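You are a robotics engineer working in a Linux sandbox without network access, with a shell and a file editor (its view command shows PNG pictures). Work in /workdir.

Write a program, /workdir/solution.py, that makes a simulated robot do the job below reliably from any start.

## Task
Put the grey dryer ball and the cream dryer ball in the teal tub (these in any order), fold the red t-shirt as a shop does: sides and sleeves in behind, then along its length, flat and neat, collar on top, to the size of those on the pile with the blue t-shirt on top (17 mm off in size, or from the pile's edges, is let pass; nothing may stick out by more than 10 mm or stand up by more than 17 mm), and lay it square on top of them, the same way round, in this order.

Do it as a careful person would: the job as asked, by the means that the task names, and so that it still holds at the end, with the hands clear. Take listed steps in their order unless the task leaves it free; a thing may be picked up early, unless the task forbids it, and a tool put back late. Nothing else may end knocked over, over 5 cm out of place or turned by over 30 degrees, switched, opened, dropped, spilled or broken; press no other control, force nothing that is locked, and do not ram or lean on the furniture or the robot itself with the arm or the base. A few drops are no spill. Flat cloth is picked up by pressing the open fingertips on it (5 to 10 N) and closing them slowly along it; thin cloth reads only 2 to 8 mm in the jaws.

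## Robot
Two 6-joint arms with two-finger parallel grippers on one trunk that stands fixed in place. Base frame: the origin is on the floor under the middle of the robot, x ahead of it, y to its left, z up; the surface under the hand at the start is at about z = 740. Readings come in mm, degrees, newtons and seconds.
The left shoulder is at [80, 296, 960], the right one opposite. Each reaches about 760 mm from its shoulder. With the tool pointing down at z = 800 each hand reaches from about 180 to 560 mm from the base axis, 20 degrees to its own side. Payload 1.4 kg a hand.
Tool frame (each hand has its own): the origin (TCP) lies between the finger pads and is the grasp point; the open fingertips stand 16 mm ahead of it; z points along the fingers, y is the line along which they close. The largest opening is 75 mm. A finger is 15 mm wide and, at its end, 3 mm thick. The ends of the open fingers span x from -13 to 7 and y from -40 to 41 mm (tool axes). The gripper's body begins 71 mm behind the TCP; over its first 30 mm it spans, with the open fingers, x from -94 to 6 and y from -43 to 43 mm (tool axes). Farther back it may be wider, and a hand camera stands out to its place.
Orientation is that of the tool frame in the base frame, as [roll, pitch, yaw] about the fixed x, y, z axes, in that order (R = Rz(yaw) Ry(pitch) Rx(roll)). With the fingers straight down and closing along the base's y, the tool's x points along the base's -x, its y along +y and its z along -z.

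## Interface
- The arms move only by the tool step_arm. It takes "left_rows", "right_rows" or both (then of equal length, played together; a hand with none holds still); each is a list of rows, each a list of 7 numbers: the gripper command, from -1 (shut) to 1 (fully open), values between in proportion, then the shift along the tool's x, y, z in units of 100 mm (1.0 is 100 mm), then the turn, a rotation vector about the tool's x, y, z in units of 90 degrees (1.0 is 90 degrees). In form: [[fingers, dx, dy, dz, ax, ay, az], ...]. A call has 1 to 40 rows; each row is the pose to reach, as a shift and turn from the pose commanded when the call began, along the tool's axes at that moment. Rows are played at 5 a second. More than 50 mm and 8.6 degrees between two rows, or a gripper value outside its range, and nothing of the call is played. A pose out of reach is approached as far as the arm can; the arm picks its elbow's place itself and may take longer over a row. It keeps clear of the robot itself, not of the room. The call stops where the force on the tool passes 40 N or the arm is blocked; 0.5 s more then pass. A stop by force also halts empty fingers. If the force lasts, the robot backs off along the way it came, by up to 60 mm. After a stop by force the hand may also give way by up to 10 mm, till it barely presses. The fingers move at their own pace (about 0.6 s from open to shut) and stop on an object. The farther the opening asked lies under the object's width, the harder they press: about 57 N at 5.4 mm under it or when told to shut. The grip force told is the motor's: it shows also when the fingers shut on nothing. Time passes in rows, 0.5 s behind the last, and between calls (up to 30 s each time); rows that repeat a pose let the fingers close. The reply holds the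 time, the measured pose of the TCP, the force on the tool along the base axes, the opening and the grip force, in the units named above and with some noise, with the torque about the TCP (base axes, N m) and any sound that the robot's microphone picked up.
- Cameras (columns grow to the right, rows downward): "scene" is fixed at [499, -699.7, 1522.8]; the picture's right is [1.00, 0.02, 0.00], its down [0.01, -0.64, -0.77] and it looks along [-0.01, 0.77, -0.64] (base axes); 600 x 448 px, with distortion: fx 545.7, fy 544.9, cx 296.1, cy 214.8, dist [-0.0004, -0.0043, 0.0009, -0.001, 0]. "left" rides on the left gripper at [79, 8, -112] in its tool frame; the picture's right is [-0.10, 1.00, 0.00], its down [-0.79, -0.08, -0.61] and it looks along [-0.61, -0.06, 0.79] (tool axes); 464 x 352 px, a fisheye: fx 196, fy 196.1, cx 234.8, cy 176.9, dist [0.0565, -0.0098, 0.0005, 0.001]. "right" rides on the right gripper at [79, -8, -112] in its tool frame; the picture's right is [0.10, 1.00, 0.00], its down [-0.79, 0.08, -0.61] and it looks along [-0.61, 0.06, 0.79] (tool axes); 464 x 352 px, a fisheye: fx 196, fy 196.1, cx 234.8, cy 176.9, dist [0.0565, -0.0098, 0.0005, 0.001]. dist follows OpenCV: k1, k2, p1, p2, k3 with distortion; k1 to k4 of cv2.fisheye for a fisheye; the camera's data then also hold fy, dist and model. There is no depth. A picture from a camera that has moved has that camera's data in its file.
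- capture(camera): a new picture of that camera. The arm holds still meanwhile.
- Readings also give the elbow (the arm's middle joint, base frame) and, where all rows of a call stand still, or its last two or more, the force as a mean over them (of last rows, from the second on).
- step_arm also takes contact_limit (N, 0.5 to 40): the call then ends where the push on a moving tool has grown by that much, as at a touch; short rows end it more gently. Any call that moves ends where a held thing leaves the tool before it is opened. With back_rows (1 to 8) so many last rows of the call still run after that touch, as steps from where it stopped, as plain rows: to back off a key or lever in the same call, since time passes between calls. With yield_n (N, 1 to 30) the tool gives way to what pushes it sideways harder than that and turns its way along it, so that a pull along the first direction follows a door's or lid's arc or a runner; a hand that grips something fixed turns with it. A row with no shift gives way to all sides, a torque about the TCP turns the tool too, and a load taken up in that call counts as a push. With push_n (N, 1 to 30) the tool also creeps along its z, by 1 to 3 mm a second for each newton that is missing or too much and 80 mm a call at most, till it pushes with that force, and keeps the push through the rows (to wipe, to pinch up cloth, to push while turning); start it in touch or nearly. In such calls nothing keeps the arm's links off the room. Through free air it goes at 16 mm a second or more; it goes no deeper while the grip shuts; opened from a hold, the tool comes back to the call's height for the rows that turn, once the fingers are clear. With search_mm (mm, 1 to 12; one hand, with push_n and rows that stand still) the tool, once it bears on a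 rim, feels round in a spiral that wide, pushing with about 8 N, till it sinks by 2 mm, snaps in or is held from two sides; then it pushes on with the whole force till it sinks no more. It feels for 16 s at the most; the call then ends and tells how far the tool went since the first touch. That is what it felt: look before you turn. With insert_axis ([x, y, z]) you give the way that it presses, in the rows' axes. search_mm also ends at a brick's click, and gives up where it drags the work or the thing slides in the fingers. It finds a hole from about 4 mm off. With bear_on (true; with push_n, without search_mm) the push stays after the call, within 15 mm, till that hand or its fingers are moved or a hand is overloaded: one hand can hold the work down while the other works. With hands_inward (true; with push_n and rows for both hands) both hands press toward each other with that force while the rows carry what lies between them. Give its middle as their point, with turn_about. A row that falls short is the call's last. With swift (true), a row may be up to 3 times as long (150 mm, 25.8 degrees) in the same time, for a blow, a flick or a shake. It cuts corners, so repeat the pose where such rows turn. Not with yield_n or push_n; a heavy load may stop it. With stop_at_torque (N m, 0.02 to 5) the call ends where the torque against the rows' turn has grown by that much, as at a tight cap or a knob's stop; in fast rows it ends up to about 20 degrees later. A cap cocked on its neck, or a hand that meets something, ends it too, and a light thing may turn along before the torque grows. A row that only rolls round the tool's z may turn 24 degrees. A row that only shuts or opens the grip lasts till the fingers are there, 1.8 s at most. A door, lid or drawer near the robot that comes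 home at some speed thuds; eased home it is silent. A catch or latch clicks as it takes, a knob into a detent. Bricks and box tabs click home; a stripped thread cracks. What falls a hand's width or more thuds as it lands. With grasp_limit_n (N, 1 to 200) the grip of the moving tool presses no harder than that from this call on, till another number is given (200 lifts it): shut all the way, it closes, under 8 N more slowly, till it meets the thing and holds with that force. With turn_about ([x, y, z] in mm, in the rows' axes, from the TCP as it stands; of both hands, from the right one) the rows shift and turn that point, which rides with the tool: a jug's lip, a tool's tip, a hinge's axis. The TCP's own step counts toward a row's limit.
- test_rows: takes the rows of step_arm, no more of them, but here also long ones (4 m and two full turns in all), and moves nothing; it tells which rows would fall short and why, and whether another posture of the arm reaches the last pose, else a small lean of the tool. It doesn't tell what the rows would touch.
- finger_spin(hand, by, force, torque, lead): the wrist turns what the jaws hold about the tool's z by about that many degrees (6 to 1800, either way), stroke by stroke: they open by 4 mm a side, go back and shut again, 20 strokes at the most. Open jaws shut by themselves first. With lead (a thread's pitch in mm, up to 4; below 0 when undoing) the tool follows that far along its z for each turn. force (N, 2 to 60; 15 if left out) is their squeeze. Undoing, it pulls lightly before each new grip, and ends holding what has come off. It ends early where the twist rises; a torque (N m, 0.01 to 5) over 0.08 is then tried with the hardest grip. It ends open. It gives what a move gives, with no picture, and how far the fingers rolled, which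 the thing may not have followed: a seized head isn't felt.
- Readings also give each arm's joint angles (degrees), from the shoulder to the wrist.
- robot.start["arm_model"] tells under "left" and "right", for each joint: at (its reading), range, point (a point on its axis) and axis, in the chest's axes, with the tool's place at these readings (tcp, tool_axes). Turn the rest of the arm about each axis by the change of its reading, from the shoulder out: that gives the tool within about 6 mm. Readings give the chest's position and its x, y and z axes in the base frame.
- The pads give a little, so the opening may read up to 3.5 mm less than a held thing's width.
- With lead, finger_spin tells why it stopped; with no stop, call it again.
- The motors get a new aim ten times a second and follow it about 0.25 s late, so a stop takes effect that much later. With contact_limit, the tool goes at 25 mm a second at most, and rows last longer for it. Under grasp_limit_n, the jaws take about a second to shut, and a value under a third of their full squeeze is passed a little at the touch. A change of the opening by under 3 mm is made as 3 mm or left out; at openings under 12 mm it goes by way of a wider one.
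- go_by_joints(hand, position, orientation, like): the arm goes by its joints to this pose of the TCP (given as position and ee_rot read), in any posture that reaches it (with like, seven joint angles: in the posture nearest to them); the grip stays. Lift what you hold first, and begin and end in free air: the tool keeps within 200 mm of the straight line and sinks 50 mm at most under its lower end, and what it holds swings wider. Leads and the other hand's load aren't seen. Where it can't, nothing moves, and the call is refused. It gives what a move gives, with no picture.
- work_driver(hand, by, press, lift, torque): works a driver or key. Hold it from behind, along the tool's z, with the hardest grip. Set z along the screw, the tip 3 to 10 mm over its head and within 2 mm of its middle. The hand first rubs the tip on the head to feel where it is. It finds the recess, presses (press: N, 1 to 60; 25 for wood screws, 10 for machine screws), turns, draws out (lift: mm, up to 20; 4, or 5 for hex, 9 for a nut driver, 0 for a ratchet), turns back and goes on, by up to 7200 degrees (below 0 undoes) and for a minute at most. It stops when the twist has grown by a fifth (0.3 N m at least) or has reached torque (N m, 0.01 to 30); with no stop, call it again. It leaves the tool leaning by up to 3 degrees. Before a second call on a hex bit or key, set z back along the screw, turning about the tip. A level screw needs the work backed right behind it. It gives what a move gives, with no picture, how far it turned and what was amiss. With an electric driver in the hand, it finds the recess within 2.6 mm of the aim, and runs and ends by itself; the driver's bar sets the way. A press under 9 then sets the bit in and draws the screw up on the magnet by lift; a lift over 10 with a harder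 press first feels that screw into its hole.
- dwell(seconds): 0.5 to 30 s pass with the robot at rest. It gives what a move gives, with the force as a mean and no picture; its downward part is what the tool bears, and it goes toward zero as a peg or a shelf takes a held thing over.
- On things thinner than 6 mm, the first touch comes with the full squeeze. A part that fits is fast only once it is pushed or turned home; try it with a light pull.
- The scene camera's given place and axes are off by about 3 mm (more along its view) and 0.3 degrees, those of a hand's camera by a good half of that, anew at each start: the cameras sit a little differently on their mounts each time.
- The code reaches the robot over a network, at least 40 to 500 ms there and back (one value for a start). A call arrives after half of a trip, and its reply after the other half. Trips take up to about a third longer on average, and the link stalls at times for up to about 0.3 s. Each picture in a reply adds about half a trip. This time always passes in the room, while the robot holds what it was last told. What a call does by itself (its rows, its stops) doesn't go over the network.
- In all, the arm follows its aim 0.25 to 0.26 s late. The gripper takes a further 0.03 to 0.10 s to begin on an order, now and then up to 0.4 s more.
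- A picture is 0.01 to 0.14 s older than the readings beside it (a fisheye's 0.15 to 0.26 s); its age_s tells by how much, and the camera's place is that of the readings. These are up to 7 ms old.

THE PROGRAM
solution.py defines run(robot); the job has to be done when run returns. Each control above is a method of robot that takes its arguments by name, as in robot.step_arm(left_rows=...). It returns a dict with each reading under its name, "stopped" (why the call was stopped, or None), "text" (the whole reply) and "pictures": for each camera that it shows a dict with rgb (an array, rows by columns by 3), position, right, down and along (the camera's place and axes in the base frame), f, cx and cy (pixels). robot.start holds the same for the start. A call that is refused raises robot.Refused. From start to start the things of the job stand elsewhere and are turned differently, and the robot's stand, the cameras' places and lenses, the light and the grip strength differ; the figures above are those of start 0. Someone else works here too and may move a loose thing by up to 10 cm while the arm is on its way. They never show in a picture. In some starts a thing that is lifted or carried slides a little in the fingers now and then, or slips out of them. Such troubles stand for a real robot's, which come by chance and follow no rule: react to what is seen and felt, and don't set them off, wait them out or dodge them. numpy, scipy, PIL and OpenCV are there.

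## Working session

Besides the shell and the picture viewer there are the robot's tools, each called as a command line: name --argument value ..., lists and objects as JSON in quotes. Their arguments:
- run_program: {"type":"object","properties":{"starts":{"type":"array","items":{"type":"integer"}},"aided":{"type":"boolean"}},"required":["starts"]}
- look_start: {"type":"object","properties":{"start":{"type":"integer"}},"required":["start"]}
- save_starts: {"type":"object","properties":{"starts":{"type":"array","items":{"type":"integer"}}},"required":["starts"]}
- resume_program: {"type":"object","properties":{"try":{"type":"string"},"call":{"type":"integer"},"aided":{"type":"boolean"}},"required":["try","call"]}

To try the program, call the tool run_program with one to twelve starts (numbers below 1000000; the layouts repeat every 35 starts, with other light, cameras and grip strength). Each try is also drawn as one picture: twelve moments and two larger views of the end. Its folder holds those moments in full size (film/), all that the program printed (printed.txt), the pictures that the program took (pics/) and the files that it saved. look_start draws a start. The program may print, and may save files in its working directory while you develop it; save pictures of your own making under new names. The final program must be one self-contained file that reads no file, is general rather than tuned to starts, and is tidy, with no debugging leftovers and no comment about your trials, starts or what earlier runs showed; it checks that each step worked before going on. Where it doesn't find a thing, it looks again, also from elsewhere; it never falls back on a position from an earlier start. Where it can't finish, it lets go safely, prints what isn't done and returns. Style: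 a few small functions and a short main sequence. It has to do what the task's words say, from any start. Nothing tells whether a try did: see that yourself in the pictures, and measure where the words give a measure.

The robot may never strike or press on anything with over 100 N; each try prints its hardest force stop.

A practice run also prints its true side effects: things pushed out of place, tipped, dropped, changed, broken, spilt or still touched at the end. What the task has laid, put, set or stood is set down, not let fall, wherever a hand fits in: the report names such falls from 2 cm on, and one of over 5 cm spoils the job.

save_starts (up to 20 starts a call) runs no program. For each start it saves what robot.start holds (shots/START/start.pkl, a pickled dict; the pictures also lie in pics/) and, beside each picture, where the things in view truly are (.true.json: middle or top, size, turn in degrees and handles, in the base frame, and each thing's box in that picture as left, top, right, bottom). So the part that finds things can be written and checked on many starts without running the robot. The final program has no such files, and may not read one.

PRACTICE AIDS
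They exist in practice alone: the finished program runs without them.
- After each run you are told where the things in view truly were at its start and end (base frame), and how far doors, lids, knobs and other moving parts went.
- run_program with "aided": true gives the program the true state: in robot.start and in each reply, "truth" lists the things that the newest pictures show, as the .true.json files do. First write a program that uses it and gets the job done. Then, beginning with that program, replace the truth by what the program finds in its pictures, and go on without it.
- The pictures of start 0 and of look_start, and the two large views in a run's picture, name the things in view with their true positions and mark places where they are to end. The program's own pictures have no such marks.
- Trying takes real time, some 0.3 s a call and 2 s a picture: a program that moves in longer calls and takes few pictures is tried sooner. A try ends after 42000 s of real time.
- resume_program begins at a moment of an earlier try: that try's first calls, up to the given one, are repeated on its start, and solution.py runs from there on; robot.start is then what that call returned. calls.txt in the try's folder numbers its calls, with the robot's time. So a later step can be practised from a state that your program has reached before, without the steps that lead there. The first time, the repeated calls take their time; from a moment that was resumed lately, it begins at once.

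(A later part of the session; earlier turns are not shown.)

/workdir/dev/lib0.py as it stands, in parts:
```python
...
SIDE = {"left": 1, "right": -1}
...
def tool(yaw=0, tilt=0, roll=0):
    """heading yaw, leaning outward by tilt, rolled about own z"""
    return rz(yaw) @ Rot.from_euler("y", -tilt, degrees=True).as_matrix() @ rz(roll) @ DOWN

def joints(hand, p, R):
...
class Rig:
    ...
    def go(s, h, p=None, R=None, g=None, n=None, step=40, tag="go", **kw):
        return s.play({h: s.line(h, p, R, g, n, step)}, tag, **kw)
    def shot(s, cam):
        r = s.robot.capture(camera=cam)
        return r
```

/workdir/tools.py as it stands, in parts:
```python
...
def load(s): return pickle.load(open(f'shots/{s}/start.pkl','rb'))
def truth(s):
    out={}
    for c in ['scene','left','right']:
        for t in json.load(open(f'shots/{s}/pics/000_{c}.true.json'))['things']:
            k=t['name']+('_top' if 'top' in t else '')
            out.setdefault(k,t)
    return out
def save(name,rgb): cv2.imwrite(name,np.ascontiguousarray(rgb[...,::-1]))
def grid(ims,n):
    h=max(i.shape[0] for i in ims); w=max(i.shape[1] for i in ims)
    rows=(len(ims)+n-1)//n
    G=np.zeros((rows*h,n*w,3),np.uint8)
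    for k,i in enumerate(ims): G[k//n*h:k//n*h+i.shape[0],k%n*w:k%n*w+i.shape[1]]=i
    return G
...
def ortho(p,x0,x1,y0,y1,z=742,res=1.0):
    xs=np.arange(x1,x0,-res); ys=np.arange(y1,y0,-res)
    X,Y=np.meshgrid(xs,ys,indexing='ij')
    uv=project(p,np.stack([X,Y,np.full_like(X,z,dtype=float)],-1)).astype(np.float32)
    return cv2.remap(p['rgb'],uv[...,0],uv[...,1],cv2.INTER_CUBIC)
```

run_program --starts '[32]' --aided true

```text
start 32: the program ran to its end; ended at 22 s after 19 calls; force stops 0; side effects: none; picture: runs/003_start32/film.png
truly, at the start (base frame, mm): grey dryer ball middle [438.0, 266.0, 764.0], turned -101.0 degrees; teal tub top [520.0, 380.0, 744.0], turned -90.0 degrees; cream dryer ball middle [585.0, -289.0, 764.0], turned -108.0 degrees; red t-shirt middle [506.0, 30.0, 742.0], its own corners (two of the hem, then the upper outer ends) [[274.0, -137.0, 742.0], [275.0, 196.0, 742.0], [621.0, 282.0, 743.0], [621.0, -223.0, 743.0]], the middle of its top edge [709.0, 30.0, 742.0], 100% lying open; folded blue t-shirt middle [388.0, -341.0, 771.0], turned -90.0 degrees; folded yellow t-shirt middle [386.0, -338.0, 750.0], turned -93.0 degrees; teal tub middle [520.0, 380.0, 762.0], turned -90.0 degrees
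truly, at the end (base frame, mm): grey dryer ball middle [438.0, 266.0, 764.0], turned -101.0 degrees; teal tub top [520.0, 380.0, 744.0], turned -90.0 degrees; cream dryer ball middle [585.0, -289.0, 764.0], turned -108.0 degrees; red t-shirt middle [485.0, 31.0, 745.0], its own corners (two of the hem, then the upper outer ends) [[249.0, -104.0, 742.0], [276.0, 85.0, 753.0], [564.0, 263.0, 742.0], [590.0, -211.0, 742.0]], the middle of its top edge [691.0, 37.0, 742.0], 89% lying open; folded blue t-shirt middle [388.0, -341.0, 771.0], turned -90.0 degrees; folded yellow t-shirt middle [386.0, -338.0, 750.0], turned -93.0 degrees; teal tub middle [520.0, 380.0, 762.0], turned -90.0 degrees
64]
left_ft_torque: [-0.11, 0.04, -0.01]
left_width: 3.6
left_grasp_force: 54.0
left_joint angles: [23.0, 30.6, 0.0, 121.8, 25.8, 87.0, 23.2]
left_elbow: [202.0, 240.0, 1187.1]
right_position: [286.9, -428.4, 993.6]
right_ee_rot: [-179.4, 0.1, 179.8]
right_wrist_force: [-0.1, 0.3, -0.8]
right_mean force: [0.03, 0.1, -0.04]
right_ft_torque: [-0.04, -0.01, -0.02]
right_width: 75.0
right_grasp_force: 0.0
right_joint angles: [-25.1, 5.7, 0.0, 95.5, 78.4, 90.5, -24.8]
right_elbow: [102.0, -319.8, 1223.0]
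left joints allow a turn about the tool's z of: [150.0, -100.0]
chest position: [-0.2, 0.1, 960.1]
chest axes: [[1.0, 0.0, 0.0001], [0.0, 1.0, 0.0001], [-0.0001, -0.0001, 1.0]]
[12.5|172] go left at [308.2 162.1 799.2] err [ -7.4   8.5 -18.5] rot [ 2.9  1.1 -0.5] F [ 0.9  1.6 -2.9] w 3.4 gf 53.9 stop None
[14.7|214] go left at [310.7 101.4 810.9] err [ -4.9   7.8 -16.8] rot [ 2.6  0.3 -0.5] F [-3.5  3.3  1.3] w 3.4 gf 54.0 stop None
[16.9|258] go left at [309.8  58.6 763.5] err [ -5.8  15.  -14.2] rot [ 3.4  0.6 -0.6] F [-2.8  3.5  4.1] w 3.4 gf 54.0 stop None
[20.1|324] go left at [310.5  54.7 762.2] err [ -5.1  11.1 -15.5] rot [ 3.1  0.2 -0.4] F [-1.8  1.5  3.4] w 37.2 gf 0.0 stop None
[22.2|344] go left at [310.2  48.4 900.6] err [ -5.4   4.8 -27.1] rot [ 4.1  1.4 -0.3] F [-0.8  1.6 -2.8] w 37.2 gf 0.0 stop None
[{'name': 'grey dryer ball', 'centre': [438.0, 266.0, 764.0], 'size': [52.0, 52.0, 49.0], 'yaw': -101.0, 'tilt': 0, 'foot_top_z': [740.0, 789.0]}, {'name': 'teal tub', 'top': [520.0, 380.0, 744.0], 'size': [92.0, 152.0], 'yaw': -90.0}, {'name': 'cream dryer ball', 'centre': [585.0, -289.0, 764.0], 'size': [52.0, 52.0, 49.0], 'yaw': -108.0, 'tilt': 0, 'foot_top_z': [740.0, 789.0]}, {'name': 'red t-shirt', 'centre': [485.0, 31.0, 745.0], 'corners': [[580.0, -218.0, 743.0], [708.0, 91.0, 742.0], [552.0, 268.0, 743.0], [249.0, -104.0, 742.0]], 'top_z': 772.0, 'own_corners': [[249.0, -104.0, 742.0], [276.0, 85.0, 753.0], [564.0, 263.0, 742.0], [590.0, -211.0, 742.0]], 'lies_open': 0.89, 'neck': [691.0, 37.0, 742.0]}, {'name': 'folded blue t-shirt', 'centre': [388.0, -341.0, 771.0], 'size': [189.0, 229.0, 21.0], 'yaw': -90.0, 'tilt': 0, 'foot_top_z': [761.0, 782.0]}, {'name': 'folded yellow t-shirt', 'centre': [386.0, -338.0, 750.0], 'size': [189.0, 229.0, 21.0], 'yaw':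 -93.0, 'tilt': 0, 'foot_top_z': [738.0, 762.0]}, {'name': 'teal tub', 'centre': [520.0, 380.0, 762.0], 'size': [100.0, 160.0, 45.0], 'yaw': -90.0, 'tilt': 0, 'foot_top_z': [740.0, 785.0]}]
```

```bash
cd /workdir; ls -R runs/003_start32; cat runs/003_start32/calls.txt; cut -c1-400 runs/003_start32/printed.txt | grep -v '^right\|^chest'
```

```text
runs/003_start32:
calls.txt
film
film.png
pics
printed.txt
solution.py

runs/003_start32/film:
00_0s.png
01_6s.png
02_6s.png
03_13s.png
04_13s.png
05_13s.png
06_17s.png
07_17s.png
08_22s.png
09_22s.png
10_22s.png
11_22s.png

runs/003_start32/pics:
000_left.json
000_left.png
000_right.json
000_right.png
000_scene.json
000_scene.png
003_left.json
003_left.png
007_left.json
007_left.png
009_left.json
009_left.png
012_left.json
012_left.png
013_scene.json
013_scene.png
016_left.json
016_left.png
017_scene.json
017_scene.png
021_left.json
021_left.png
022_scene.json
022_scene.png
1 1.4 s step_arm
2 2.6 s step_arm
3 2.6 s capture
4 4.4 s step_arm
5 6.0 s step_arm
6 6.1 s capture
7 10.4 s step_arm
8 10.5 s capture
9 12.5 s step_arm
10 12.6 s capture
11 12.7 s capture
12 14.7 s step_arm
13 16.9 s step_arm
14 16.9 s capture
15 17.0 s capture
16 20.1 s step_arm
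17 22.2 s step_arm
18 22.3 s capture
19 22.4 s capture
(array([-17. ,  14.6,  94.2,  71.1,  -0.4,  17. ]), np.float64(394.3060930555594)) [16.9, 14.6, 0.0, 94.2, 71.1, 89.6, 16.9]
[1.4|4] go left at [313.2 175.8 803.4] err [ 3.2 -0.2  3.4] rot [-0.6 -0.4 -0.1] F [0.  0.7 3.6] w 75.0 gf 0.0 stop None
clock: 1.4
left_position: [313.2, 175.8, 803.4]
left_ee_rot: [-179.4, 0.4, 179.9]
left_wrist_force: [0.0, 0.7, 3.6]
left_ft_torque: [-0.01, 0.05, -0.05]
left_width: 75.0
left_grasp_force: 0.0
left_joint angles: [22.5, 23.1, 0.0, 119.7, 36.6, 89.6, 22.3]
left_elbow: [173.9, 253.0, 1202.9]
left joints allow a turn about the tool's z of: [150.0, -100.0]
[2.6|7] go left at [312.2 175.6 777.9] err [ 2.2 -0.4  2.9] rot [-0.6 -0.2 -0.1] F [1.9 0.6 2.5] w 75.0 gf 0.1 stop None
taken dict_keys(['stopped', 'text', 'taken', 'truth', 'pictures'])
[4.4|30] go left at [312.1 175.2 760.5] err [ 2.1 -0.8 15.5] rot [-0.5  0.1 -0.1] F [ 0.1 -0.5  0. ] w 75.0 gf 0.1 stop stopped in row 6 (left hand): the force on the tool changed by as much as was asked; the commanded pose now lies on the row's line, as far along as the tool got
clock: 4.4
left_position: [312.1, 175.2, 760.5]
left_ee_rot: [-179.5, -0.1, 179.9]
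left_wrist_force: [0.1, -0.5, 0.0]
left_ft_torque: [-0.04, 0.08, -0.03]
left_width: 75.0
left_grasp_force: 0.1
left_joint angles: [22.6, 30.1, 0.0, 121.8, 28.0, 89.5, 22.5]
left_elbow: [201.0, 240.7, 1188.0]
left joints allow a turn about the tool's z of: [150.0, -100.0]
stopped in row 6 (left hand): the force on the tool changed by as much as was asked; the commanded pose now lies on the row's line, as far along as the tool got
clock: 4.4
left_position: [312.1, 175.2, 760.5]
left_ee_rot: [-179.5, -0.1, 179.9]
left_wrist_force: [0.1, -0.5, 0.0]
left_ft_torque: [-0.04, 0.08, -0.03]
left_width: 75.0
left_grasp_force: 0.1
left_joint angles: [22.6, 30.1, 0.0, 121.8, 28.0, 89.5, 22.5]
left_elbow: [201.0, 240.7, 1188.0]
left joints allow a turn about the tool's z of: [150.0, -100.0]
stopped in row 6 (left hand): the force on the tool changed by as much as was asked; the commanded pose now lies on the row's line, as far along as the tool got
[6.0|55] push left at [312.4 175.1 758.7] err [ 0.3 -0.1 -1.8] rot [-0.2 -0.3 -0. ] F [-0.9  1.   9. ] w 74.8 gf 0.1 stop None
clock: 6.0
left_position: [312.4, 175.1, 758.7]
left_ee_rot: [-179.3, 0.2, 179.9]
left_wrist_force: [-0.9, 1.0, 9.0]
left_mean force: [-0.29, 0.82, 6.41]
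left_ft_torque: [-0.22, 0.01, 0.05]
left_width: 74.8
left_grasp_force: 0.1
left_joint angles: [22.6, 30.2, 0.0, 122.1, 27.2, 89.5, 22.5]
left_elbow: [201.0, 240.7, 1188.0]
left joints allow a turn about the tool's z of: [150.0, -100.0]
[10.4|136] close left at [315.6 163.6 757.7] err [  3.5 -11.6  -2.8] rot [-3.  -0.6  0.3] F [-0.2 -0.9  9.5] w 3.6 gf 54.0 stop None
clock: 10.4
left_position: [315.6, 163.6, 757.7]
left_ee_rot: [-176.5, 0.5, -179.8]
left_wrist_force: [-0.2, -0.9, 9.5]
left_mean force: [-0.88, 0.31, 9.64]
left_ft_torque: [-0.11, 0.04, -0.01]
left_width: 3.6
left_grasp_force: 54.0
left_joint angles: [23.0, 30.6, 0.0, 121.8, 25.8, 87.0, 23.2]
left_elbow: [202.0, 240.0, 1187.1]
left joints allow a turn about the tool's z of: [150.0, -100.0]
[12.5|172] go left at [308.2 162.1 799.2] err [ -7.4   8.5 -18.5] rot [ 2.9  1.1 -0.5] F [ 0.9  1.6 -2.9] w 3.4 gf 53.9 stop None
[14.7|214] go left at [310.7 101.4 810.9] err [ -4.9   7.8 -16.8] rot [ 2.6  0.3 -0.5] F [-3.5  3.3  1.3] w 3.4 gf 54.0 stop None
[16.9|258] go left at [309.8  58.6 763.5] err [ -5.8  15.  -14.2] rot [ 3.4  0.6 -0.6] F [-2.8  3.5  4.1] w 3.4 gf 54.0 stop None
[20.1|324] go left at [310.5  54.7 762.2] err [ -5.1  11.1 -15.5] rot [ 3.1  0.2 -0.4] F [-1.8  1.5  3.4] w 37.2 gf 0.0 stop None
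[22.2|344] go left at [310.2  48.4 900.6] err [ -5.4   4.8 -27.1] rot [ 4.1  1.4 -0.3] F [-0.8  1.6 -2.8] w 37.2 gf 0.0 stop None
[{'name': 'grey dryer ball', 'centre': [438.0, 266.0, 764.0], 'size': [52.0, 52.0, 49.0], 'yaw': -101.0, 'tilt': 0, 'foot_top_z': [740.0, 789.0]}, {'name': 'teal tub', 'top': [520.0, 380.0, 744.0], 'size': [92.0, 152.0], 'yaw': -90.0}, {'name': 'cream dryer ball', 'centre': [585.0, -289.0, 764.0], 'size': [52.0, 52.0, 49.0], 'yaw': -108.0, 'tilt': 0, 'foot_top_z': [740.0, 789.0]}, {'name': 'red t-
```

View /workdir/runs/003_start32/film.png

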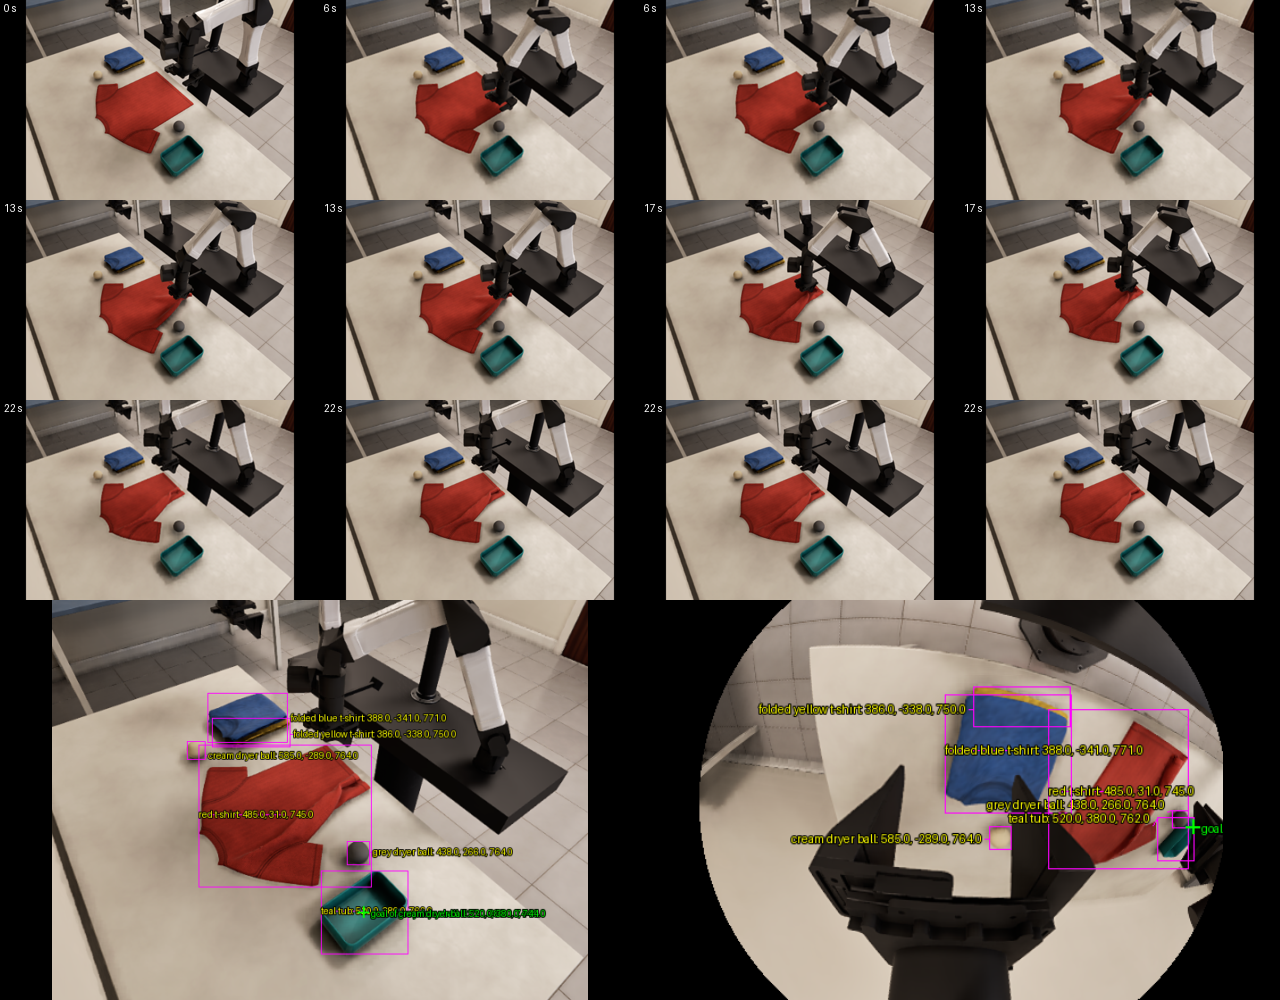

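```bash
cd /workdir; which gcc g++ cc clang rustc; python3 -m pip list 2>/dev/null | head -40; cat >> tools.py <<'EOF'
def pic(path):
    d=json.load(open(path[:-4]+'.json')); d['rgb']=cv2.imread(path)[...,::-1].copy(); return d
EOF
python3 -c "
from tools import *
import glob
fs=sorted(glob.glob('runs/003_start32/pics/*_left.png'))[1:]
save('v/a.png',grid([cv2.resize(pic(f)['rgb'],None,fx=1.4,fy=1.4,interpolation=cv2.INTER_CUBIC) for f in fs],3))
fs=sorted(glob.glob('runs/003_start32/pics/*_scene.png'))[1:]
save('v/b.png',grid([ortho(pic(f),200,780,-280,340) for f in fs],3))
"
```

```text
which: no gcc in (/usr/local/sbin:/usr/local/bin:/usr/sbin:/usr/bin:/sbin:/bin)
which: no g++ in (/usr/local/sbin:/usr/local/bin:/usr/sbin:/usr/bin:/sbin:/bin)
which: no cc in (/usr/local/sbin:/usr/local/bin:/usr/sbin:/usr/bin:/sbin:/bin)
which: no clang in (/usr/local/sbin:/usr/local/bin:/usr/sbin:/usr/bin:/sbin:/bin)
which: no rustc in (/usr/local/sbin:/usr/local/bin:/usr/sbin:/usr/bin:/sbin:/bin)
```

View /workdir/v/a.png

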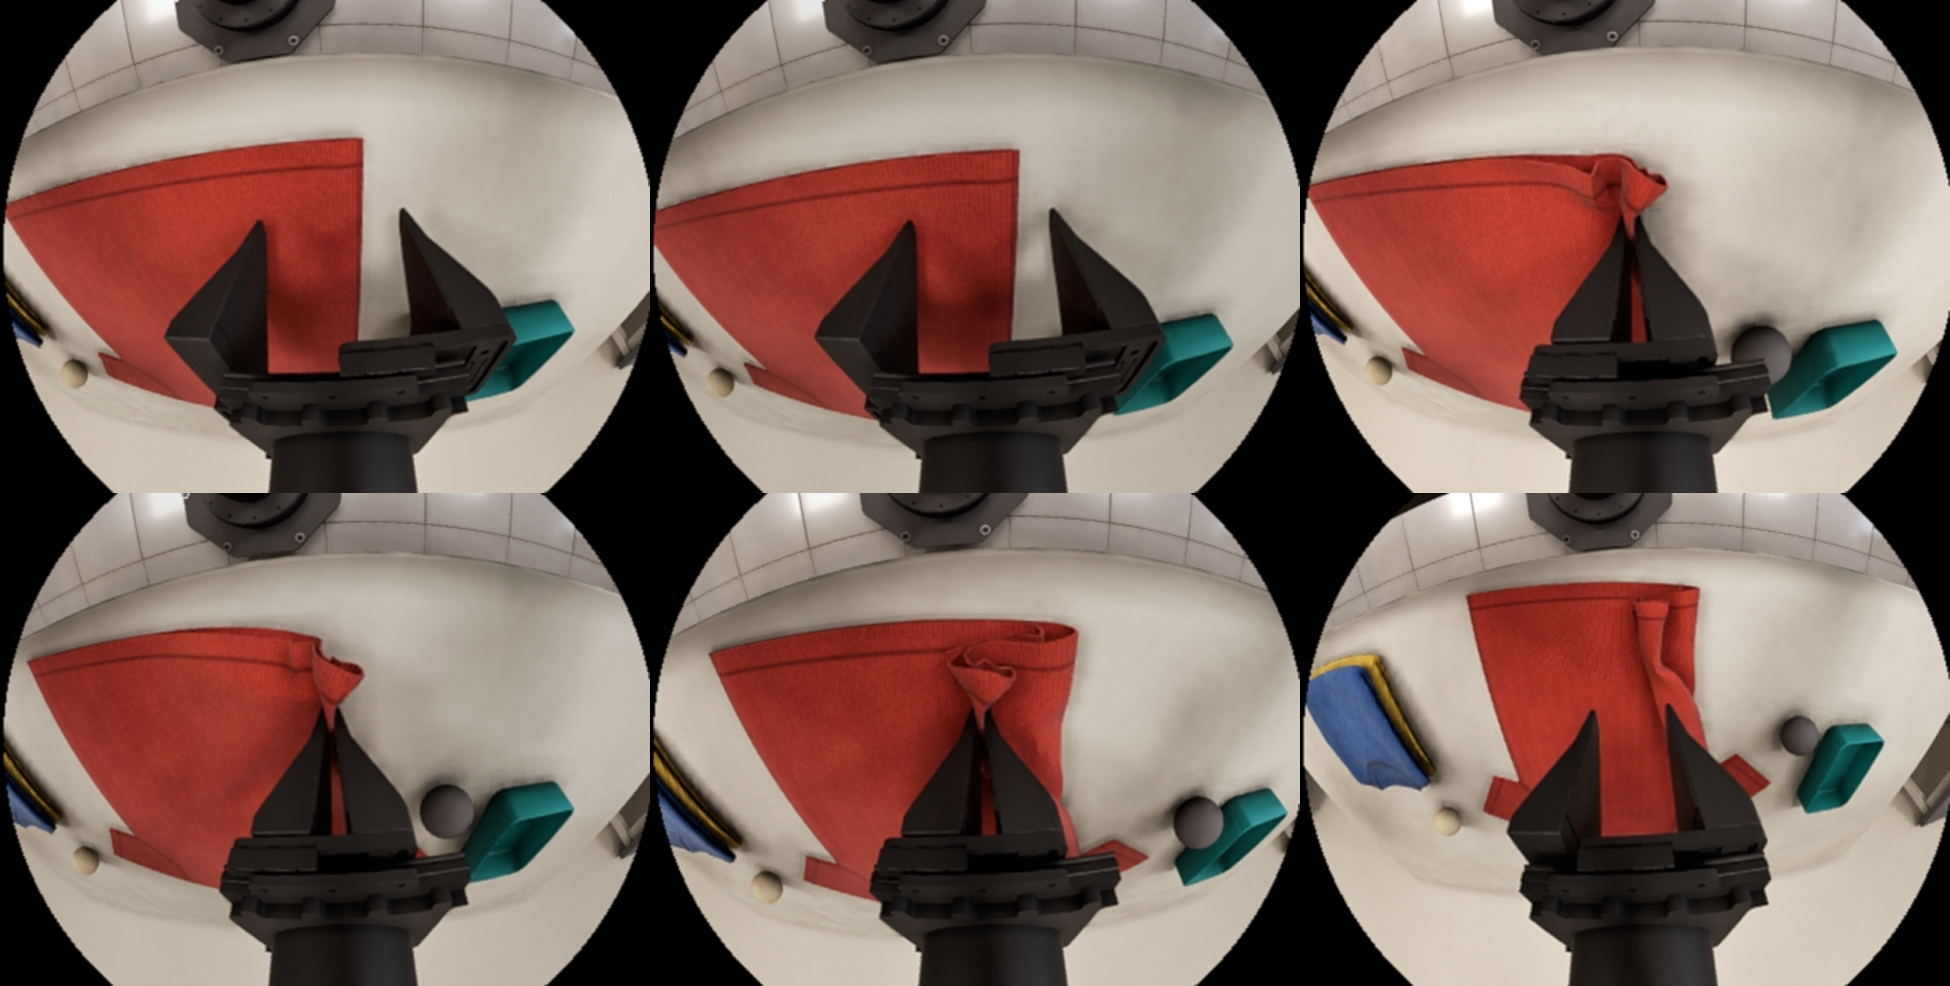

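View /workdir/v/b.png

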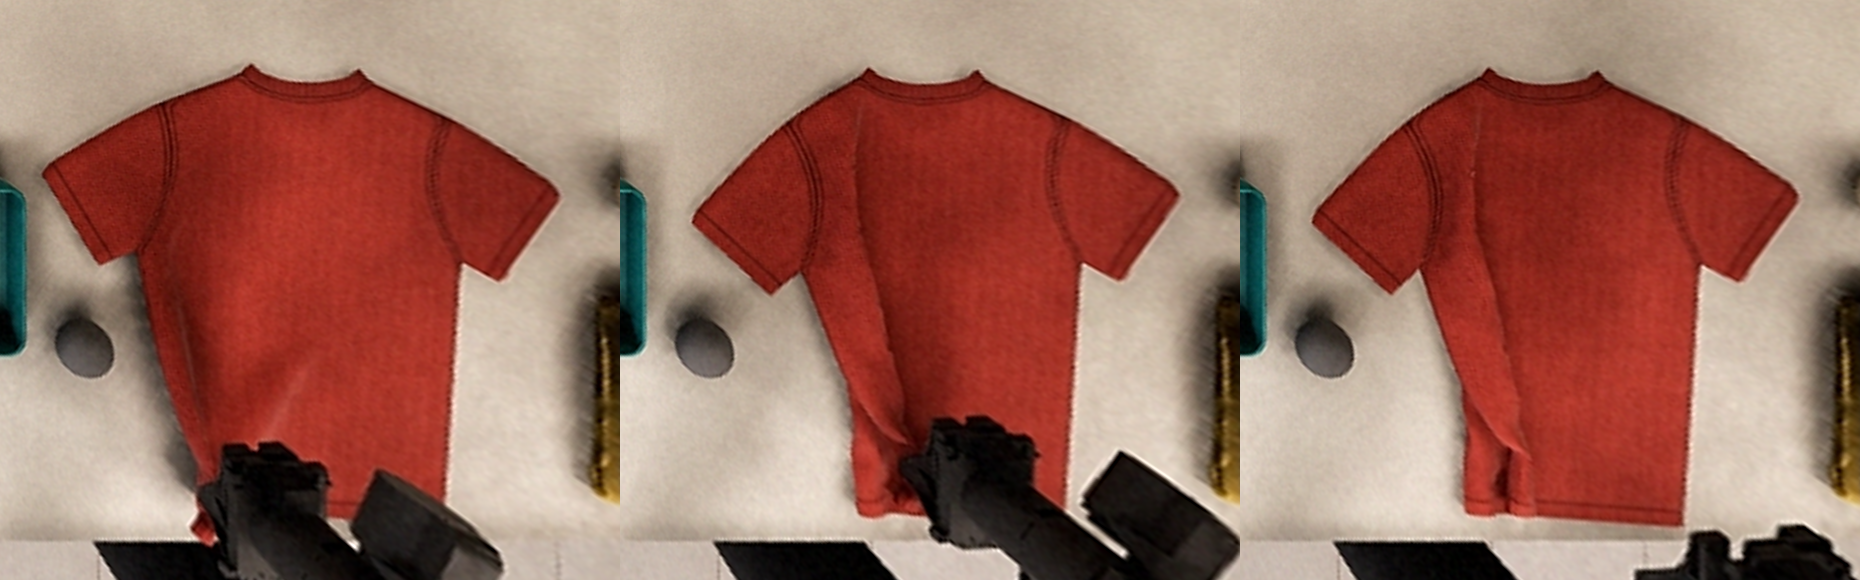

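```bash
cd /workdir; cat > outline.py <<'EOF'
from tools import *
acc=[];rgb=[]
for s in range(35):
    d=load(s); T=truth(s); c=T['red t-shirt']['own_corners']; x0=(c[0][0]+c[1][0])/2; yc=(c[0][1]+c[1][1])/2
    p=d['pictures']['scene']
    im=ortho(p,x0-50,x0+500,yc-300,yc+300).astype(float)
    red=np.clip((im[...,0]-im[...,1])/(im[...,0]+im[...,1]+10),0,1)
    m=(red>0.25).astype(np.float32)
    acc.append(m); rgb.append(im)
A=np.array([a.sum() for a in acc]); print(A.astype(int))
good=[i for i in range(35) if A[i]>0.985*np.percentile(A,85)]
print(good)
ms=[];sh=[];ims=[]
for i in good:
    M=cv2.moments(acc[i]); sh.append((M['m10']/M['m00'],M['m01']/M['m00']))
sh=np.array(sh); print(sh.mean(0),sh.std(0))
for i,s in zip(good,sh):
    W=np.float32([[1,0,300-s[0]],[0,1,sh.mean(0)[1]-s[1]]])
    ms.append(cv2.warpAffine(acc[i],W,(600,550))); ims.append(cv2.warpAffine(rgb[i],W,(600,550)))
m=np.mean(ms,0); m=(m+m[:,::-1][:,np.r_[0,0:599]])/2
cs,_=cv2.findContours((cv2.resize(m,None,fx=4,fy=4)>0.5).astype(np.uint8),cv2.RETR_EXTERNAL,cv2.CHAIN_APPROX_NONE)
c=max(cs,key=len); a=cv2.approxPolyDP(c,4,True)[:,0]/4-0.375
print(np.c_[500-a[:,1],300-a[:,0]].round(1))
save('v/a.png',cv2.resize(np.mean(ims,0).astype(np.uint8),None,fx=2,fy=2))
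EOF
python3 outline.py
```

```text
[163035 145732 138696 159574 160716 158320 155235 134526 159587 156484
 161010 113819 162654 161264 157238 156032 155868 160479 156232 161820
 124310 159600 161024 156423 110458 154235 157876 161690 156436 159891
 157258 162325 160500 162337 160064]
[0, 3, 4, 8, 10, 12, 13, 17, 19, 21, 22, 27, 29, 31, 32, 33, 34]
[299.26982948 277.35512517] [5.40333819 4.21256384]
[[ 342.1  255.6]
 [ 334.9  259.9]
 [ 326.9  257.4]
 [ 248.1  207.9]
 [ 246.4  204.6]
 [ 246.6  201.1]
 [ 260.4  170.9]
 [ 257.9  167.1]
 [ 218.4  165.9]
 [   1.1  166.4]
 [  -2.1  164.4]
 [  -4.6  149.9]
 [  -4.6 -149.9]
 [  -3.4 -160.9]
 [  -0.9 -165.6]
 [ 218.4 -165.9]
 [ 257.9 -167.1]
 [ 260.4 -170.9]
 [ 246.6 -201.1]
 [ 246.6 -205.6]
 [ 248.9 -208.6]
 [ 328.9 -258.4]
 [ 336.1 -259.6]
 [ 345.4 -252.4]
 [ 371.9 -209.1]
 [ 396.1 -165.4]
 [ 433.6  -73.6]
 [ 439.6  -62.9]
 [ 447.1  -54.4]
 [ 436.9  -33.6]
 [ 432.4   -8.4]
 [ 432.4    8.4]
 [ 435.9   30.4]
 [ 439.4   40.6]
 [ 446.6   51.1]
 [ 447.1   54.4]
 [ 439.6   62.9]
 [ 433.6   73.6]
 [ 396.1  165.4]
 [ 350.6  244.9]]
```

View /workdir/v/a.png

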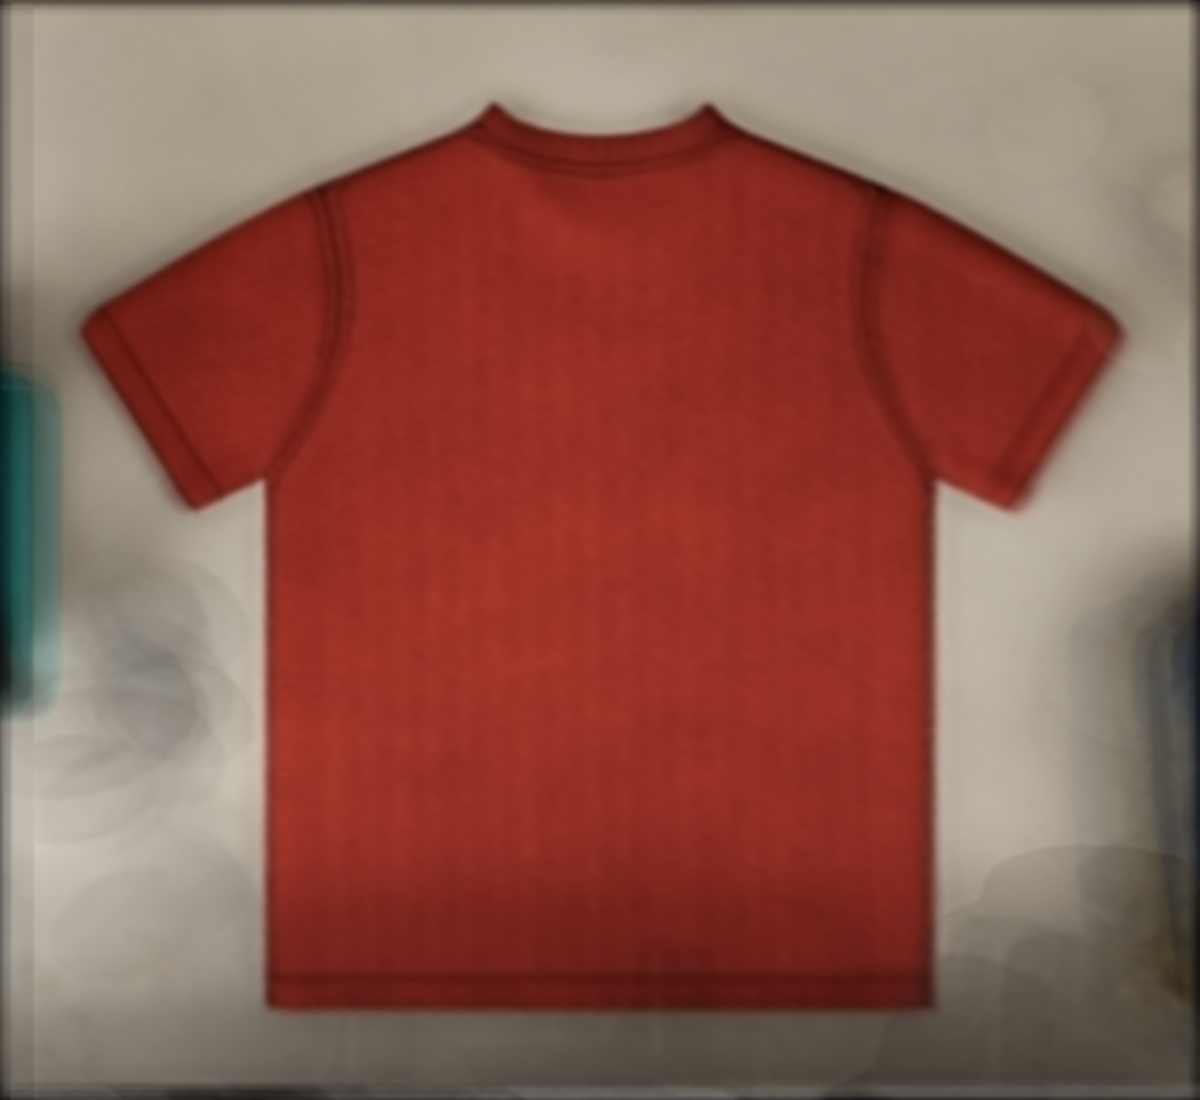

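```bash
cd /workdir; cat > dev/e2.py <<'EOF'
import pickle
def heading(h, p):
    return np.degrees(np.arctan2(p[1] - 300 * SIDE[h], p[0] - 60))
def run(robot):
    r = Rig(robot)
    T = {t['name']: t for t in robot.start['truth']}
    c = np.array(T['red t-shirt']['own_corners'])
    x0, yc = c[:2].mean(0)[:2]
    data = []
    rng = np.random.default_rng(1)
    for h in SIDE:
        s = SIDE[h]; o = 'right' if h == 'left' else 'left'
        r.go(o, [280, -s * 480, 1000], tool(-s * 30))
        r.go(h, [300, s * 250, 980], tool())
        poses = [((300, 150, 980), 0, 0), ((350, 50, 1000), 0, 0), ((400, 100, 900), 0, 0), ((300, 100, 830), 0, 0), ((300, 0, 830), 0, 0), ((250, -100, 830), 0, 0),
                 ((250, -150, 830), 20, 0), ((400, 0, 830), 0, 0), ((450, 150, 830), 0, 0), ((450, 150, 830), 0, 45), ((450, 150, 830), 0, 90), ((450, 150, 830), 0, 0), ((450, 150, 830), 0, -45), ((450, 150, 830), 0, -90),
                 ((450, 150, 830), 0, 0), ((520, 200, 830), 15, 0), ((560, 100, 830), 30, 0), ((570, -20, 830), 42, 0), ((500, 0, 830), 30, 0), ((400, 100, 830), 30, 0), ((400, 100, 830), 45, 80), ((400, 100, 830), 30, 0),
                 ((400, 100, 830), 45, -80), ((400, 100, 900), -15, 0), ((350, 100, 1000), -20, 0), ((300, 150, 980), 0, 0)]
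        for p, tilt, roll in poses:
            p = np.array(p, float) * [1, s, 1]
            R = tool(heading(h, p), tilt, roll * s)
            q, D = joints(h, p, R)
            print(q, D)
            r.go(h, p, R)
            x = r.shot(h)
            data.append(dict(h=h, cmd=(p, R), read={k: v for k, v in r.last.items() if k not in ('pictures',)}, pic=x['pictures'][h]))
            if roll or tilt > 40: data[-1]['scene'] = r.shot('scene')['pictures']['scene']
    pickle.dump(dict(data=data, x0=x0, yc=yc, start=robot.start), open('cal.pkl', 'wb'))
    print(robot.test_rows(right_rows=[[1, -3, 0, 2, 0, 0, 0]]))
EOF
cat dev/lib0.py dev/e2.py > solution.py
```

```text
(no output)
```

run_program --starts '[28,10,16]' --aided true

```text
start 28: the program ran to its end; ended at 141 s after 123 calls; force stops 0; side effects: none; picture: runs/004_start28/film.png
truly, at the start (base frame, mm): grey dryer ball middle [293.0, 182.0, 764.0], turned -81.0 degrees; teal tub top [470.0, 330.0, 744.0], turned -90.0 degrees; cream dryer ball middle [580.0, -367.0, 764.0], turned 75.0 degrees; red t-shirt middle [456.0, -20.0, 742.0], its own corners (two of the hem, then the upper outer ends) [[224.0, -187.0, 742.0], [225.0, 146.0, 742.0], [571.0, 232.0, 743.0], [571.0, -273.0, 743.0]], the middle of its top edge [659.0, -20.0, 742.0], 100% lying open; folded blue t-shirt middle [338.0, -383.0, 771.0], turned -89.0 degrees; folded yellow t-shirt middle [336.0, -380.0, 750.0], turned -91.0 degrees; teal tub middle [470.0, 330.0, 762.0], turned -90.0 degrees
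truly, at the end (base frame, mm): grey dryer ball middle [293.0, 182.0, 764.0], turned -81.0 degrees; teal tub top [470.0, 330.0, 744.0], turned -90.0 degrees; cream dryer ball middle [580.0, -367.0, 764.0], turned 75.0 degrees; red t-shirt middle [456.0, -20.0, 742.0], its own corners (two of the hem, then the upper outer ends) [[224.0, -187.0, 742.0], [225.0, 146.0, 742.0], [571.0, 232.0, 743.0], [571.0, -273.0, 743.0]], the middle of its top edge [659.0, -20.0, 742.0], 100% lying open; folded blue t-shirt middle [338.0, -383.0, 771.0], turned -89.0 degrees; folded yellow t-shirt middle [336.0, -380.0, 750.0], turned -91.0 degrees; teal tub middle [470.0, 330.0, 762.0], turned -90.0 degrees
  0. ] 309.0772769778681
[129.0|359] go right at [ 390.4 -118.6  826. ] err [ -9.6 -18.6  -4. ] rot [ 0.7 -0.3 -1.8] F [ 0.3  0.  -0.6] w 75.0 gf 0.1 stop None
[ 39.2  15.7 143.8 -24.2  -6.2  73.8] 218.3778262753716
[132.5|367] go right at [ 391.6 -118.1  824.8] err [ -8.4 -18.1  -5.2] rot [-0.  -0.1 -1.9] F [ 1.9  1.4 -1. ] w 75.0 gf 0.1 stop None
[30.5 60.  37.3 97.7  0.   0. ] 505.39414567319454
[136.8|377] go right at [ 392.7 -116.2  894. ] err [ -7.3 -16.2  -6. ] rot [ 1.1 -2.5 -0.1] F [-3.7 -1.  -1.8] w 75.0 gf 0.1 stop None
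[ 34.6  61.2  13.8 125.1   0.   -0. ] 520.2355013698185
[138.3|381] go right at [ 392.2 -116.2  893.9] err [  42.2  -16.2 -106.1] rot [ 3.8 -6.6 -4.3] F [ 2.4  2.4 -0.1] w 75.0 gf 0.1 stop None
[32.  12.  91.3 76.7  0.  -0. ] 402.51338217525324
[140.2|385] go right at [ 334.5 -161.5  867.5] err [  34.5  -11.5 -112.5] rot [ 2.7 -4.9 -4.4] F [ 4.4  4.  -0.6] w 75.0 gf 0.1 stop None
{'stopped': None, 'text': "right hand would fall short: row 1 (row 1: the arm can't take that pose from this posture; short by 125.0 mm and 0.0 degrees; no clear posture reaches the last pose from here)", 'right hand would fall short': "row 1 (row 1: the arm can't take that pose from this posture; short by 125.0 mm and 0.0 degrees; no clear posture reaches the last pose from here)", 'truth': [{'name': 'grey dryer ball', 'centre': [293.0, 182.0, 764.0], 'size': [52.0, 52.0, 49.0], 'yaw': -81.0, 'tilt': 0, 'foot_top_z': [740.0, 789.0]}, {'name': 'teal tub', 'top': [470.0, 330.0, 744.0], 'size': [92.0, 152.0], 'yaw': -90.0}, {'name': 'cream dryer ball', 'centre': [580.0, -367.0, 764.0], 'size': [52.0, 52.0, 49.0], 'yaw': 75.0, 'tilt': 0, 'foot_top_z': [740.0, 789.0]}, {'name': 'red t-shirt', 'centre': [456.0, -20.0, 742.0], 'corners': [[224.0, -187.0, 742.0], [571.0, -273.0, 743.0], [571.0, 232.0, 743.0], [225.0, 146.0, 742.0]], 'top_z': 748.0, 'own_corners': [[224.0, -187.0, 742.0], [225.0, 146.0, 742.0], [571.0, 232.0, 743.0], [571.0, -273.0, 743.0]], 'lies_open': 1.0, 'neck': [659.0, -20.0, 742.0]}, {'name': 'folded blue t-shirt', 'centre': [338.0, -383.0, 771.0], 'size': [189.0, 229.0, 21.0], 'yaw': -89.0, 'tilt': 0, 'foot_top_z': [761.0, 782.0]}, {'name': 'folded yellow t-shirt', 'centre': [336.0, -380.0, 750.0], 'size': [189.0, 229.0, 21.0], 'yaw': -91.0, 'tilt': 0, 'foot_top_z': [738.0, 762.0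]}, {'name': 'teal tub', 'centre': [470.0, 330.0, 762.0], 'size': [100.0, 160.0, 45.0], 'yaw': -90.0, 'tilt': 0, 'foot_top_z': [740.0, 785.0]}], 'pictures': {}}

start 10: the program ran to its end; ended at 103 s after 123 calls; force stops 0; side effects: none; picture: runs/004_start10/film.png
truly, at the start (base frame, mm): grey dryer ball middle [291.0, 190.0, 764.0], turned -70.0 degrees; teal tub top [470.0, 330.0, 744.0], turned -90.0 degrees; cream dryer ball middle [651.0, -343.0, 764.0], turned -11.0 degrees; red t-shirt middle [456.0, -20.0, 742.0], its own corners (two of the hem, then the upper outer ends) [[224.0, -187.0, 742.0], [225.0, 146.0, 742.0], [571.0, 232.0, 743.0], [571.0, -273.0, 743.0]], the middle of its top edge [659.0, -20.0, 742.0], 100% lying open; folded blue t-shirt middle [335.0, -366.0, 771.0], turned -86.0 degrees; folded yellow t-shirt middle [336.0, -360.0, 750.0], turned -88.0 degrees; teal tub middle [470.0, 330.0, 762.0], turned -90.0 degrees
truly, at the end (base frame, mm): grey dryer ball middle [291.0, 190.0, 764.0], turned -70.0 degrees; teal tub top [470.0, 330.0, 744.0], turned -90.0 degrees; cream dryer ball middle [651.0, -343.0, 764.0], turned -11.0 degrees; red t-shirt middle [456.0, -20.0, 742.0], its own corners (two of the hem, then the upper outer ends) [[224.0, -187.0, 742.0], [225.0, 146.0, 742.0], [571.0, 232.0, 743.0], [571.0, -273.0, 743.0]], the middle of its top edge [659.0, -20.0, 742.0], 100% lying open; folded blue t-shirt middle [335.0, -366.0, 771.0], turned -86.0 degrees; folded yellow t-shirt middle [336.0, -360.0, 750.0], turned -88.0 degrees; teal tub middle [470.0, 330.0, 762.0], turned -90.0 degrees
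  -0.    0. ] 309.0772769778681
[94.5|285] go right at [ 387.6 -122.5  826.6] err [-12.4 -22.5  -3.4] rot [ 0.7 -0.2 -2.3] F [-0.4 -1.5  0.6] w 75.0 gf 0.1 stop None
[ 39.2  15.7 143.8 -24.2  -6.2  73.8] 218.3778262753716
[97.5|293] go right at [ 389.2 -121.9  826.1] err [-10.8 -21.9  -3.9] rot [ 0.3 -0.  -2.5] F [1.  0.5 0.9] w 75.0 gf 0.3 stop None
[30.5 60.  37.3 97.7  0.   0. ] 505.39414567319454
[101.0|304] go right at [ 386.1 -122.5  896.6] err [-13.9 -22.5  -3.4] rot [ 0.4 -0.9 -1.1] F [-9.5 -4.6 -1.2] w 75.0 gf 0.0 stop None
[ 34.6  61.2  13.8 125.1   0.   -0. ] 520.2355013698185
[101.9|307] go right at [ 386.4 -122.6  896.6] err [  36.4  -22.6 -103.4] rot [ 3.1 -5.1 -5.3] F [-5.5 -2.  -0.5] w 75.0 gf 0.0 stop None
[32.  12.  91.3 76.7  0.  -0. ] 402.51338217525324
[103.2|311] go right at [ 336.2 -164.1  867. ] err [  36.2  -14.1 -113. ] rot [ 2.5 -4.5 -5.6] F [3.5 2.9 0.3] w 75.0 gf 0.0 stop None
{'stopped': None, 'text': "right hand would fall short: row 1 (row 1: the arm can't take that pose from this posture; short by 126.0 mm and 0.0 degrees; no clear posture reaches the last pose from here)", 'right hand would fall short': "row 1 (row 1: the arm can't take that pose from this posture; short by 126.0 mm and 0.0 degrees; no clear posture reaches the last pose from here)", 'truth': [{'name': 'grey dryer ball', 'centre': [291.0, 190.0, 764.0], 'size': [52.0, 52.0, 49.0], 'yaw': -70.0, 'tilt': 0, 'foot_top_z': [740.0, 789.0]}, {'name': 'teal tub', 'top': [470.0, 330.0, 744.0], 'size': [92.0, 152.0], 'yaw': -90.0}, {'name': 'cream dryer ball', 'centre': [651.0, -343.0, 764.0], 'size': [52.0, 52.0, 49.0], 'yaw': -11.0, 'tilt': 0, 'foot_top_z': [740.0, 789.0]}, {'name': 'red t-shirt', 'centre': [456.0, -20.0, 742.0], 'corners': [[224.0, -187.0, 742.0], [571.0, -273.0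, 743.0], [571.0, 232.0, 743.0], [225.0, 146.0, 742.0]], 'top_z': 748.0, 'own_corners': [[224.0, -187.0, 742.0], [225.0, 146.0, 742.0], [571.0, 232.0, 743.0], [571.0, -273.0, 743.0]], 'lies_open': 1.0, 'neck': [659.0, -20.0, 742.0]}, {'name': 'folded blue t-shirt', 'centre': [335.0, -366.0, 771.0], 'size': [189.0, 229.0, 21.0], 'yaw': -86.0, 'tilt': 0, 'foot_top_z': [761.0, 782.0]}, {'name': 'folded yellow t-shirt', 'centre': [336.0, -360.0, 750.0], 'size': [189.0, 229.0, 21.0], 'yaw': -88.0, 'tilt': 0, 'foot_top_z': [738.0, 762.0]}, {'name': 'teal tub', 'centre': [470.0, 330.0, 762.0], 'size': [100.0, 160.0, 45.0], 'yaw': -90.0, 'tilt': 0, 'foot_top_z': [740.0, 785.0]}], 'pictures': {}}

start 16: the program ran to its end; ended at 156 s after 123 calls; force stops 0; side effects: none; picture: runs/004_start16/film.png
truly, at the start (base frame, mm): grey dryer ball middle [307.0, 191.0, 764.0], turned -98.0 degrees; teal tub top [420.0, 330.0, 744.0], turned -90.0 degrees; cream dryer ball middle [479.0, -375.0, 764.0], turned -97.0 degrees; red t-shirt middle [406.0, -20.0, 742.0], its own corners (two of the hem, then the upper outer ends) [[174.0, -187.0, 742.0], [175.0, 146.0, 742.0], [521.0, 232.0, 743.0], [521.0, -273.0, 743.0]], the middle of its top edge [609.0, -20.0, 742.0], 100% lying open; folded blue t-shirt middle [289.0, -389.0, 771.0], turned -88.0 degrees; folded yellow t-shirt middle [287.0, -386.0, 750.0], turned -91.0 degrees; teal tub middle [420.0, 330.0, 762.0], turned -90.0 degrees
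truly, at the end (base frame, mm): grey dryer ball middle [307.0, 191.0, 764.0], turned -98.0 degrees; teal tub top [420.0, 330.0, 744.0], turned -90.0 degrees; cream dryer ball middle [479.0, -375.0, 764.0], turned -97.0 degrees; red t-shirt middle [406.0, -20.0, 742.0], its own corners (two of the hem, then the upper outer ends) [[174.0, -187.0, 742.0], [175.0, 146.0, 742.0], [521.0, 232.0, 743.0], [521.0, -273.0, 743.0]], the middle of its top edge [609.0, -20.0, 742.0], 100% lying open; teal tub middle [420.0, 330.0, 762.0], turned -90.0 degrees; folded blue t-shirt middle [289.0, -389.0, 771.0], turned -88.0 degrees; folded yellow t-shirt middle [287.0, -386.0, 750.0], turned -91.0 degrees
-0.    0. ] 309.0772769778681
[142.6|374] go right at [ 388.  -122.6  825.1] err [-12.  -22.6  -4.9] rot [ 0.7 -0.2 -1.9] F [-4.4 -3.   0.7] w 74.9 gf 0.0 stop None
[ 39.2  15.7 143.8 -24.2  -6.2  73.8] 218.3778262753716
[146.3|382] go right at [ 388.7 -124.5  824.3] err [-11.3 -24.5  -5.7] rot [-0.3  0.1 -2.3] F [1.1 0.7 0.4] w 74.9 gf 0.1 stop None
[30.5 60.  37.3 97.7  0.   0. ] 505.39414567319454
[151.0|392] go right at [ 387.9 -122.8  895.5] err [-12.1 -22.8  -4.5] rot [ 0.1 -1.  -1.3] F [-6.5 -2.6 -0.9] w 74.9 gf 0.0 stop None
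[ 34.6  61.2  13.8 125.1   0.   -0. ] 520.2355013698185
[152.7|396] go right at [ 388.1 -123.   895.6] err [  38.1  -23.  -104.4] rot [ 2.8 -5.2 -5.4] F [-5.7 -3.  -0.5] w 74.9 gf 0.0 stop None
[32.  12.  91.3 76.7  0.  -0. ] 402.51338217525324
[154.8|401] go right at [ 338.7 -162.6  863.4] err [  38.7  -12.6 -116.6] rot [ 2.8 -4.6 -5.9] F [5.  2.3 1.2] w 74.9 gf 0.1 stop None
{'stopped': None, 'text': "right hand would fall short: row 1 (row 1: the arm can't take that pose from this posture; short by 128.0 mm and 0.0 degrees; no clear posture reaches the last pose from here)", 'right hand would fall short': "row 1 (row 1: the arm can't take that pose from this posture; short by 128.0 mm and 0.0 degrees; no clear posture reaches the last pose from here)", 'truth': [{'name': 'grey dryer ball', 'centre': [307.0, 191.0, 764.0], 'size': [52.0, 52.0, 49.0], 'yaw': -98.0, 'tilt': 0, 'foot_top_z': [740.0, 789.0]}, {'name': 'teal tub', 'top': [420.0, 330.0, 744.0], 'size': [92.0, 152.0], 'yaw': -90.0}, {'name': 'cream dryer ball', 'centre': [479.0, -375.0, 764.0], 'size': [52.0, 52.0, 49.0], 'yaw': -97.0, 'tilt': 0, 'foot_top_z': [740.0, 789.0]}, {'name': 'red t-shirt', 'centre': [406.0, -20.0, 742.0], 'corners': [[174.0, -187.0, 742.0], [521.0, -273.0, 743.0], [521.0, 232.0, 743.0], [175.0, 146.0, 742.0]], 'top_z': 748.0, 'own_corners': [[174.0, -187.0, 742.0], [175.0, 146.0, 742.0], [521.0, 232.0, 743.0], [521.0, -273.0, 743.0]], 'lies_open': 1.0, 'neck': [609.0, -20.0, 742.0]}, {'name': 'teal tub', 'centre': [420.0, 330.0, 762.0], 'size': [100.0, 160.0, 45.0], 'yaw': -90.0, 'tilt': 0, 'foot_top_z': [740.0, 785.0]}, {'name': 'folded blue t-shirt', 'centre': [289.0, -389.0, 771.0], 'size': [189.0, 229.0, 21.0], 'yaw': -88.0, 'tilt': 0, 'foot_top_z': [761.0, 782.0]}, {'name': 'folded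 yellow t-shirt', 'centre': [287.0, -386.0, 750.0], 'size': [189.0, 229.0, 21.0], 'yaw': -91.0, 'tilt': 0, 'foot_top_z': [738.0, 762.0]}], 'pictures': {}}
```

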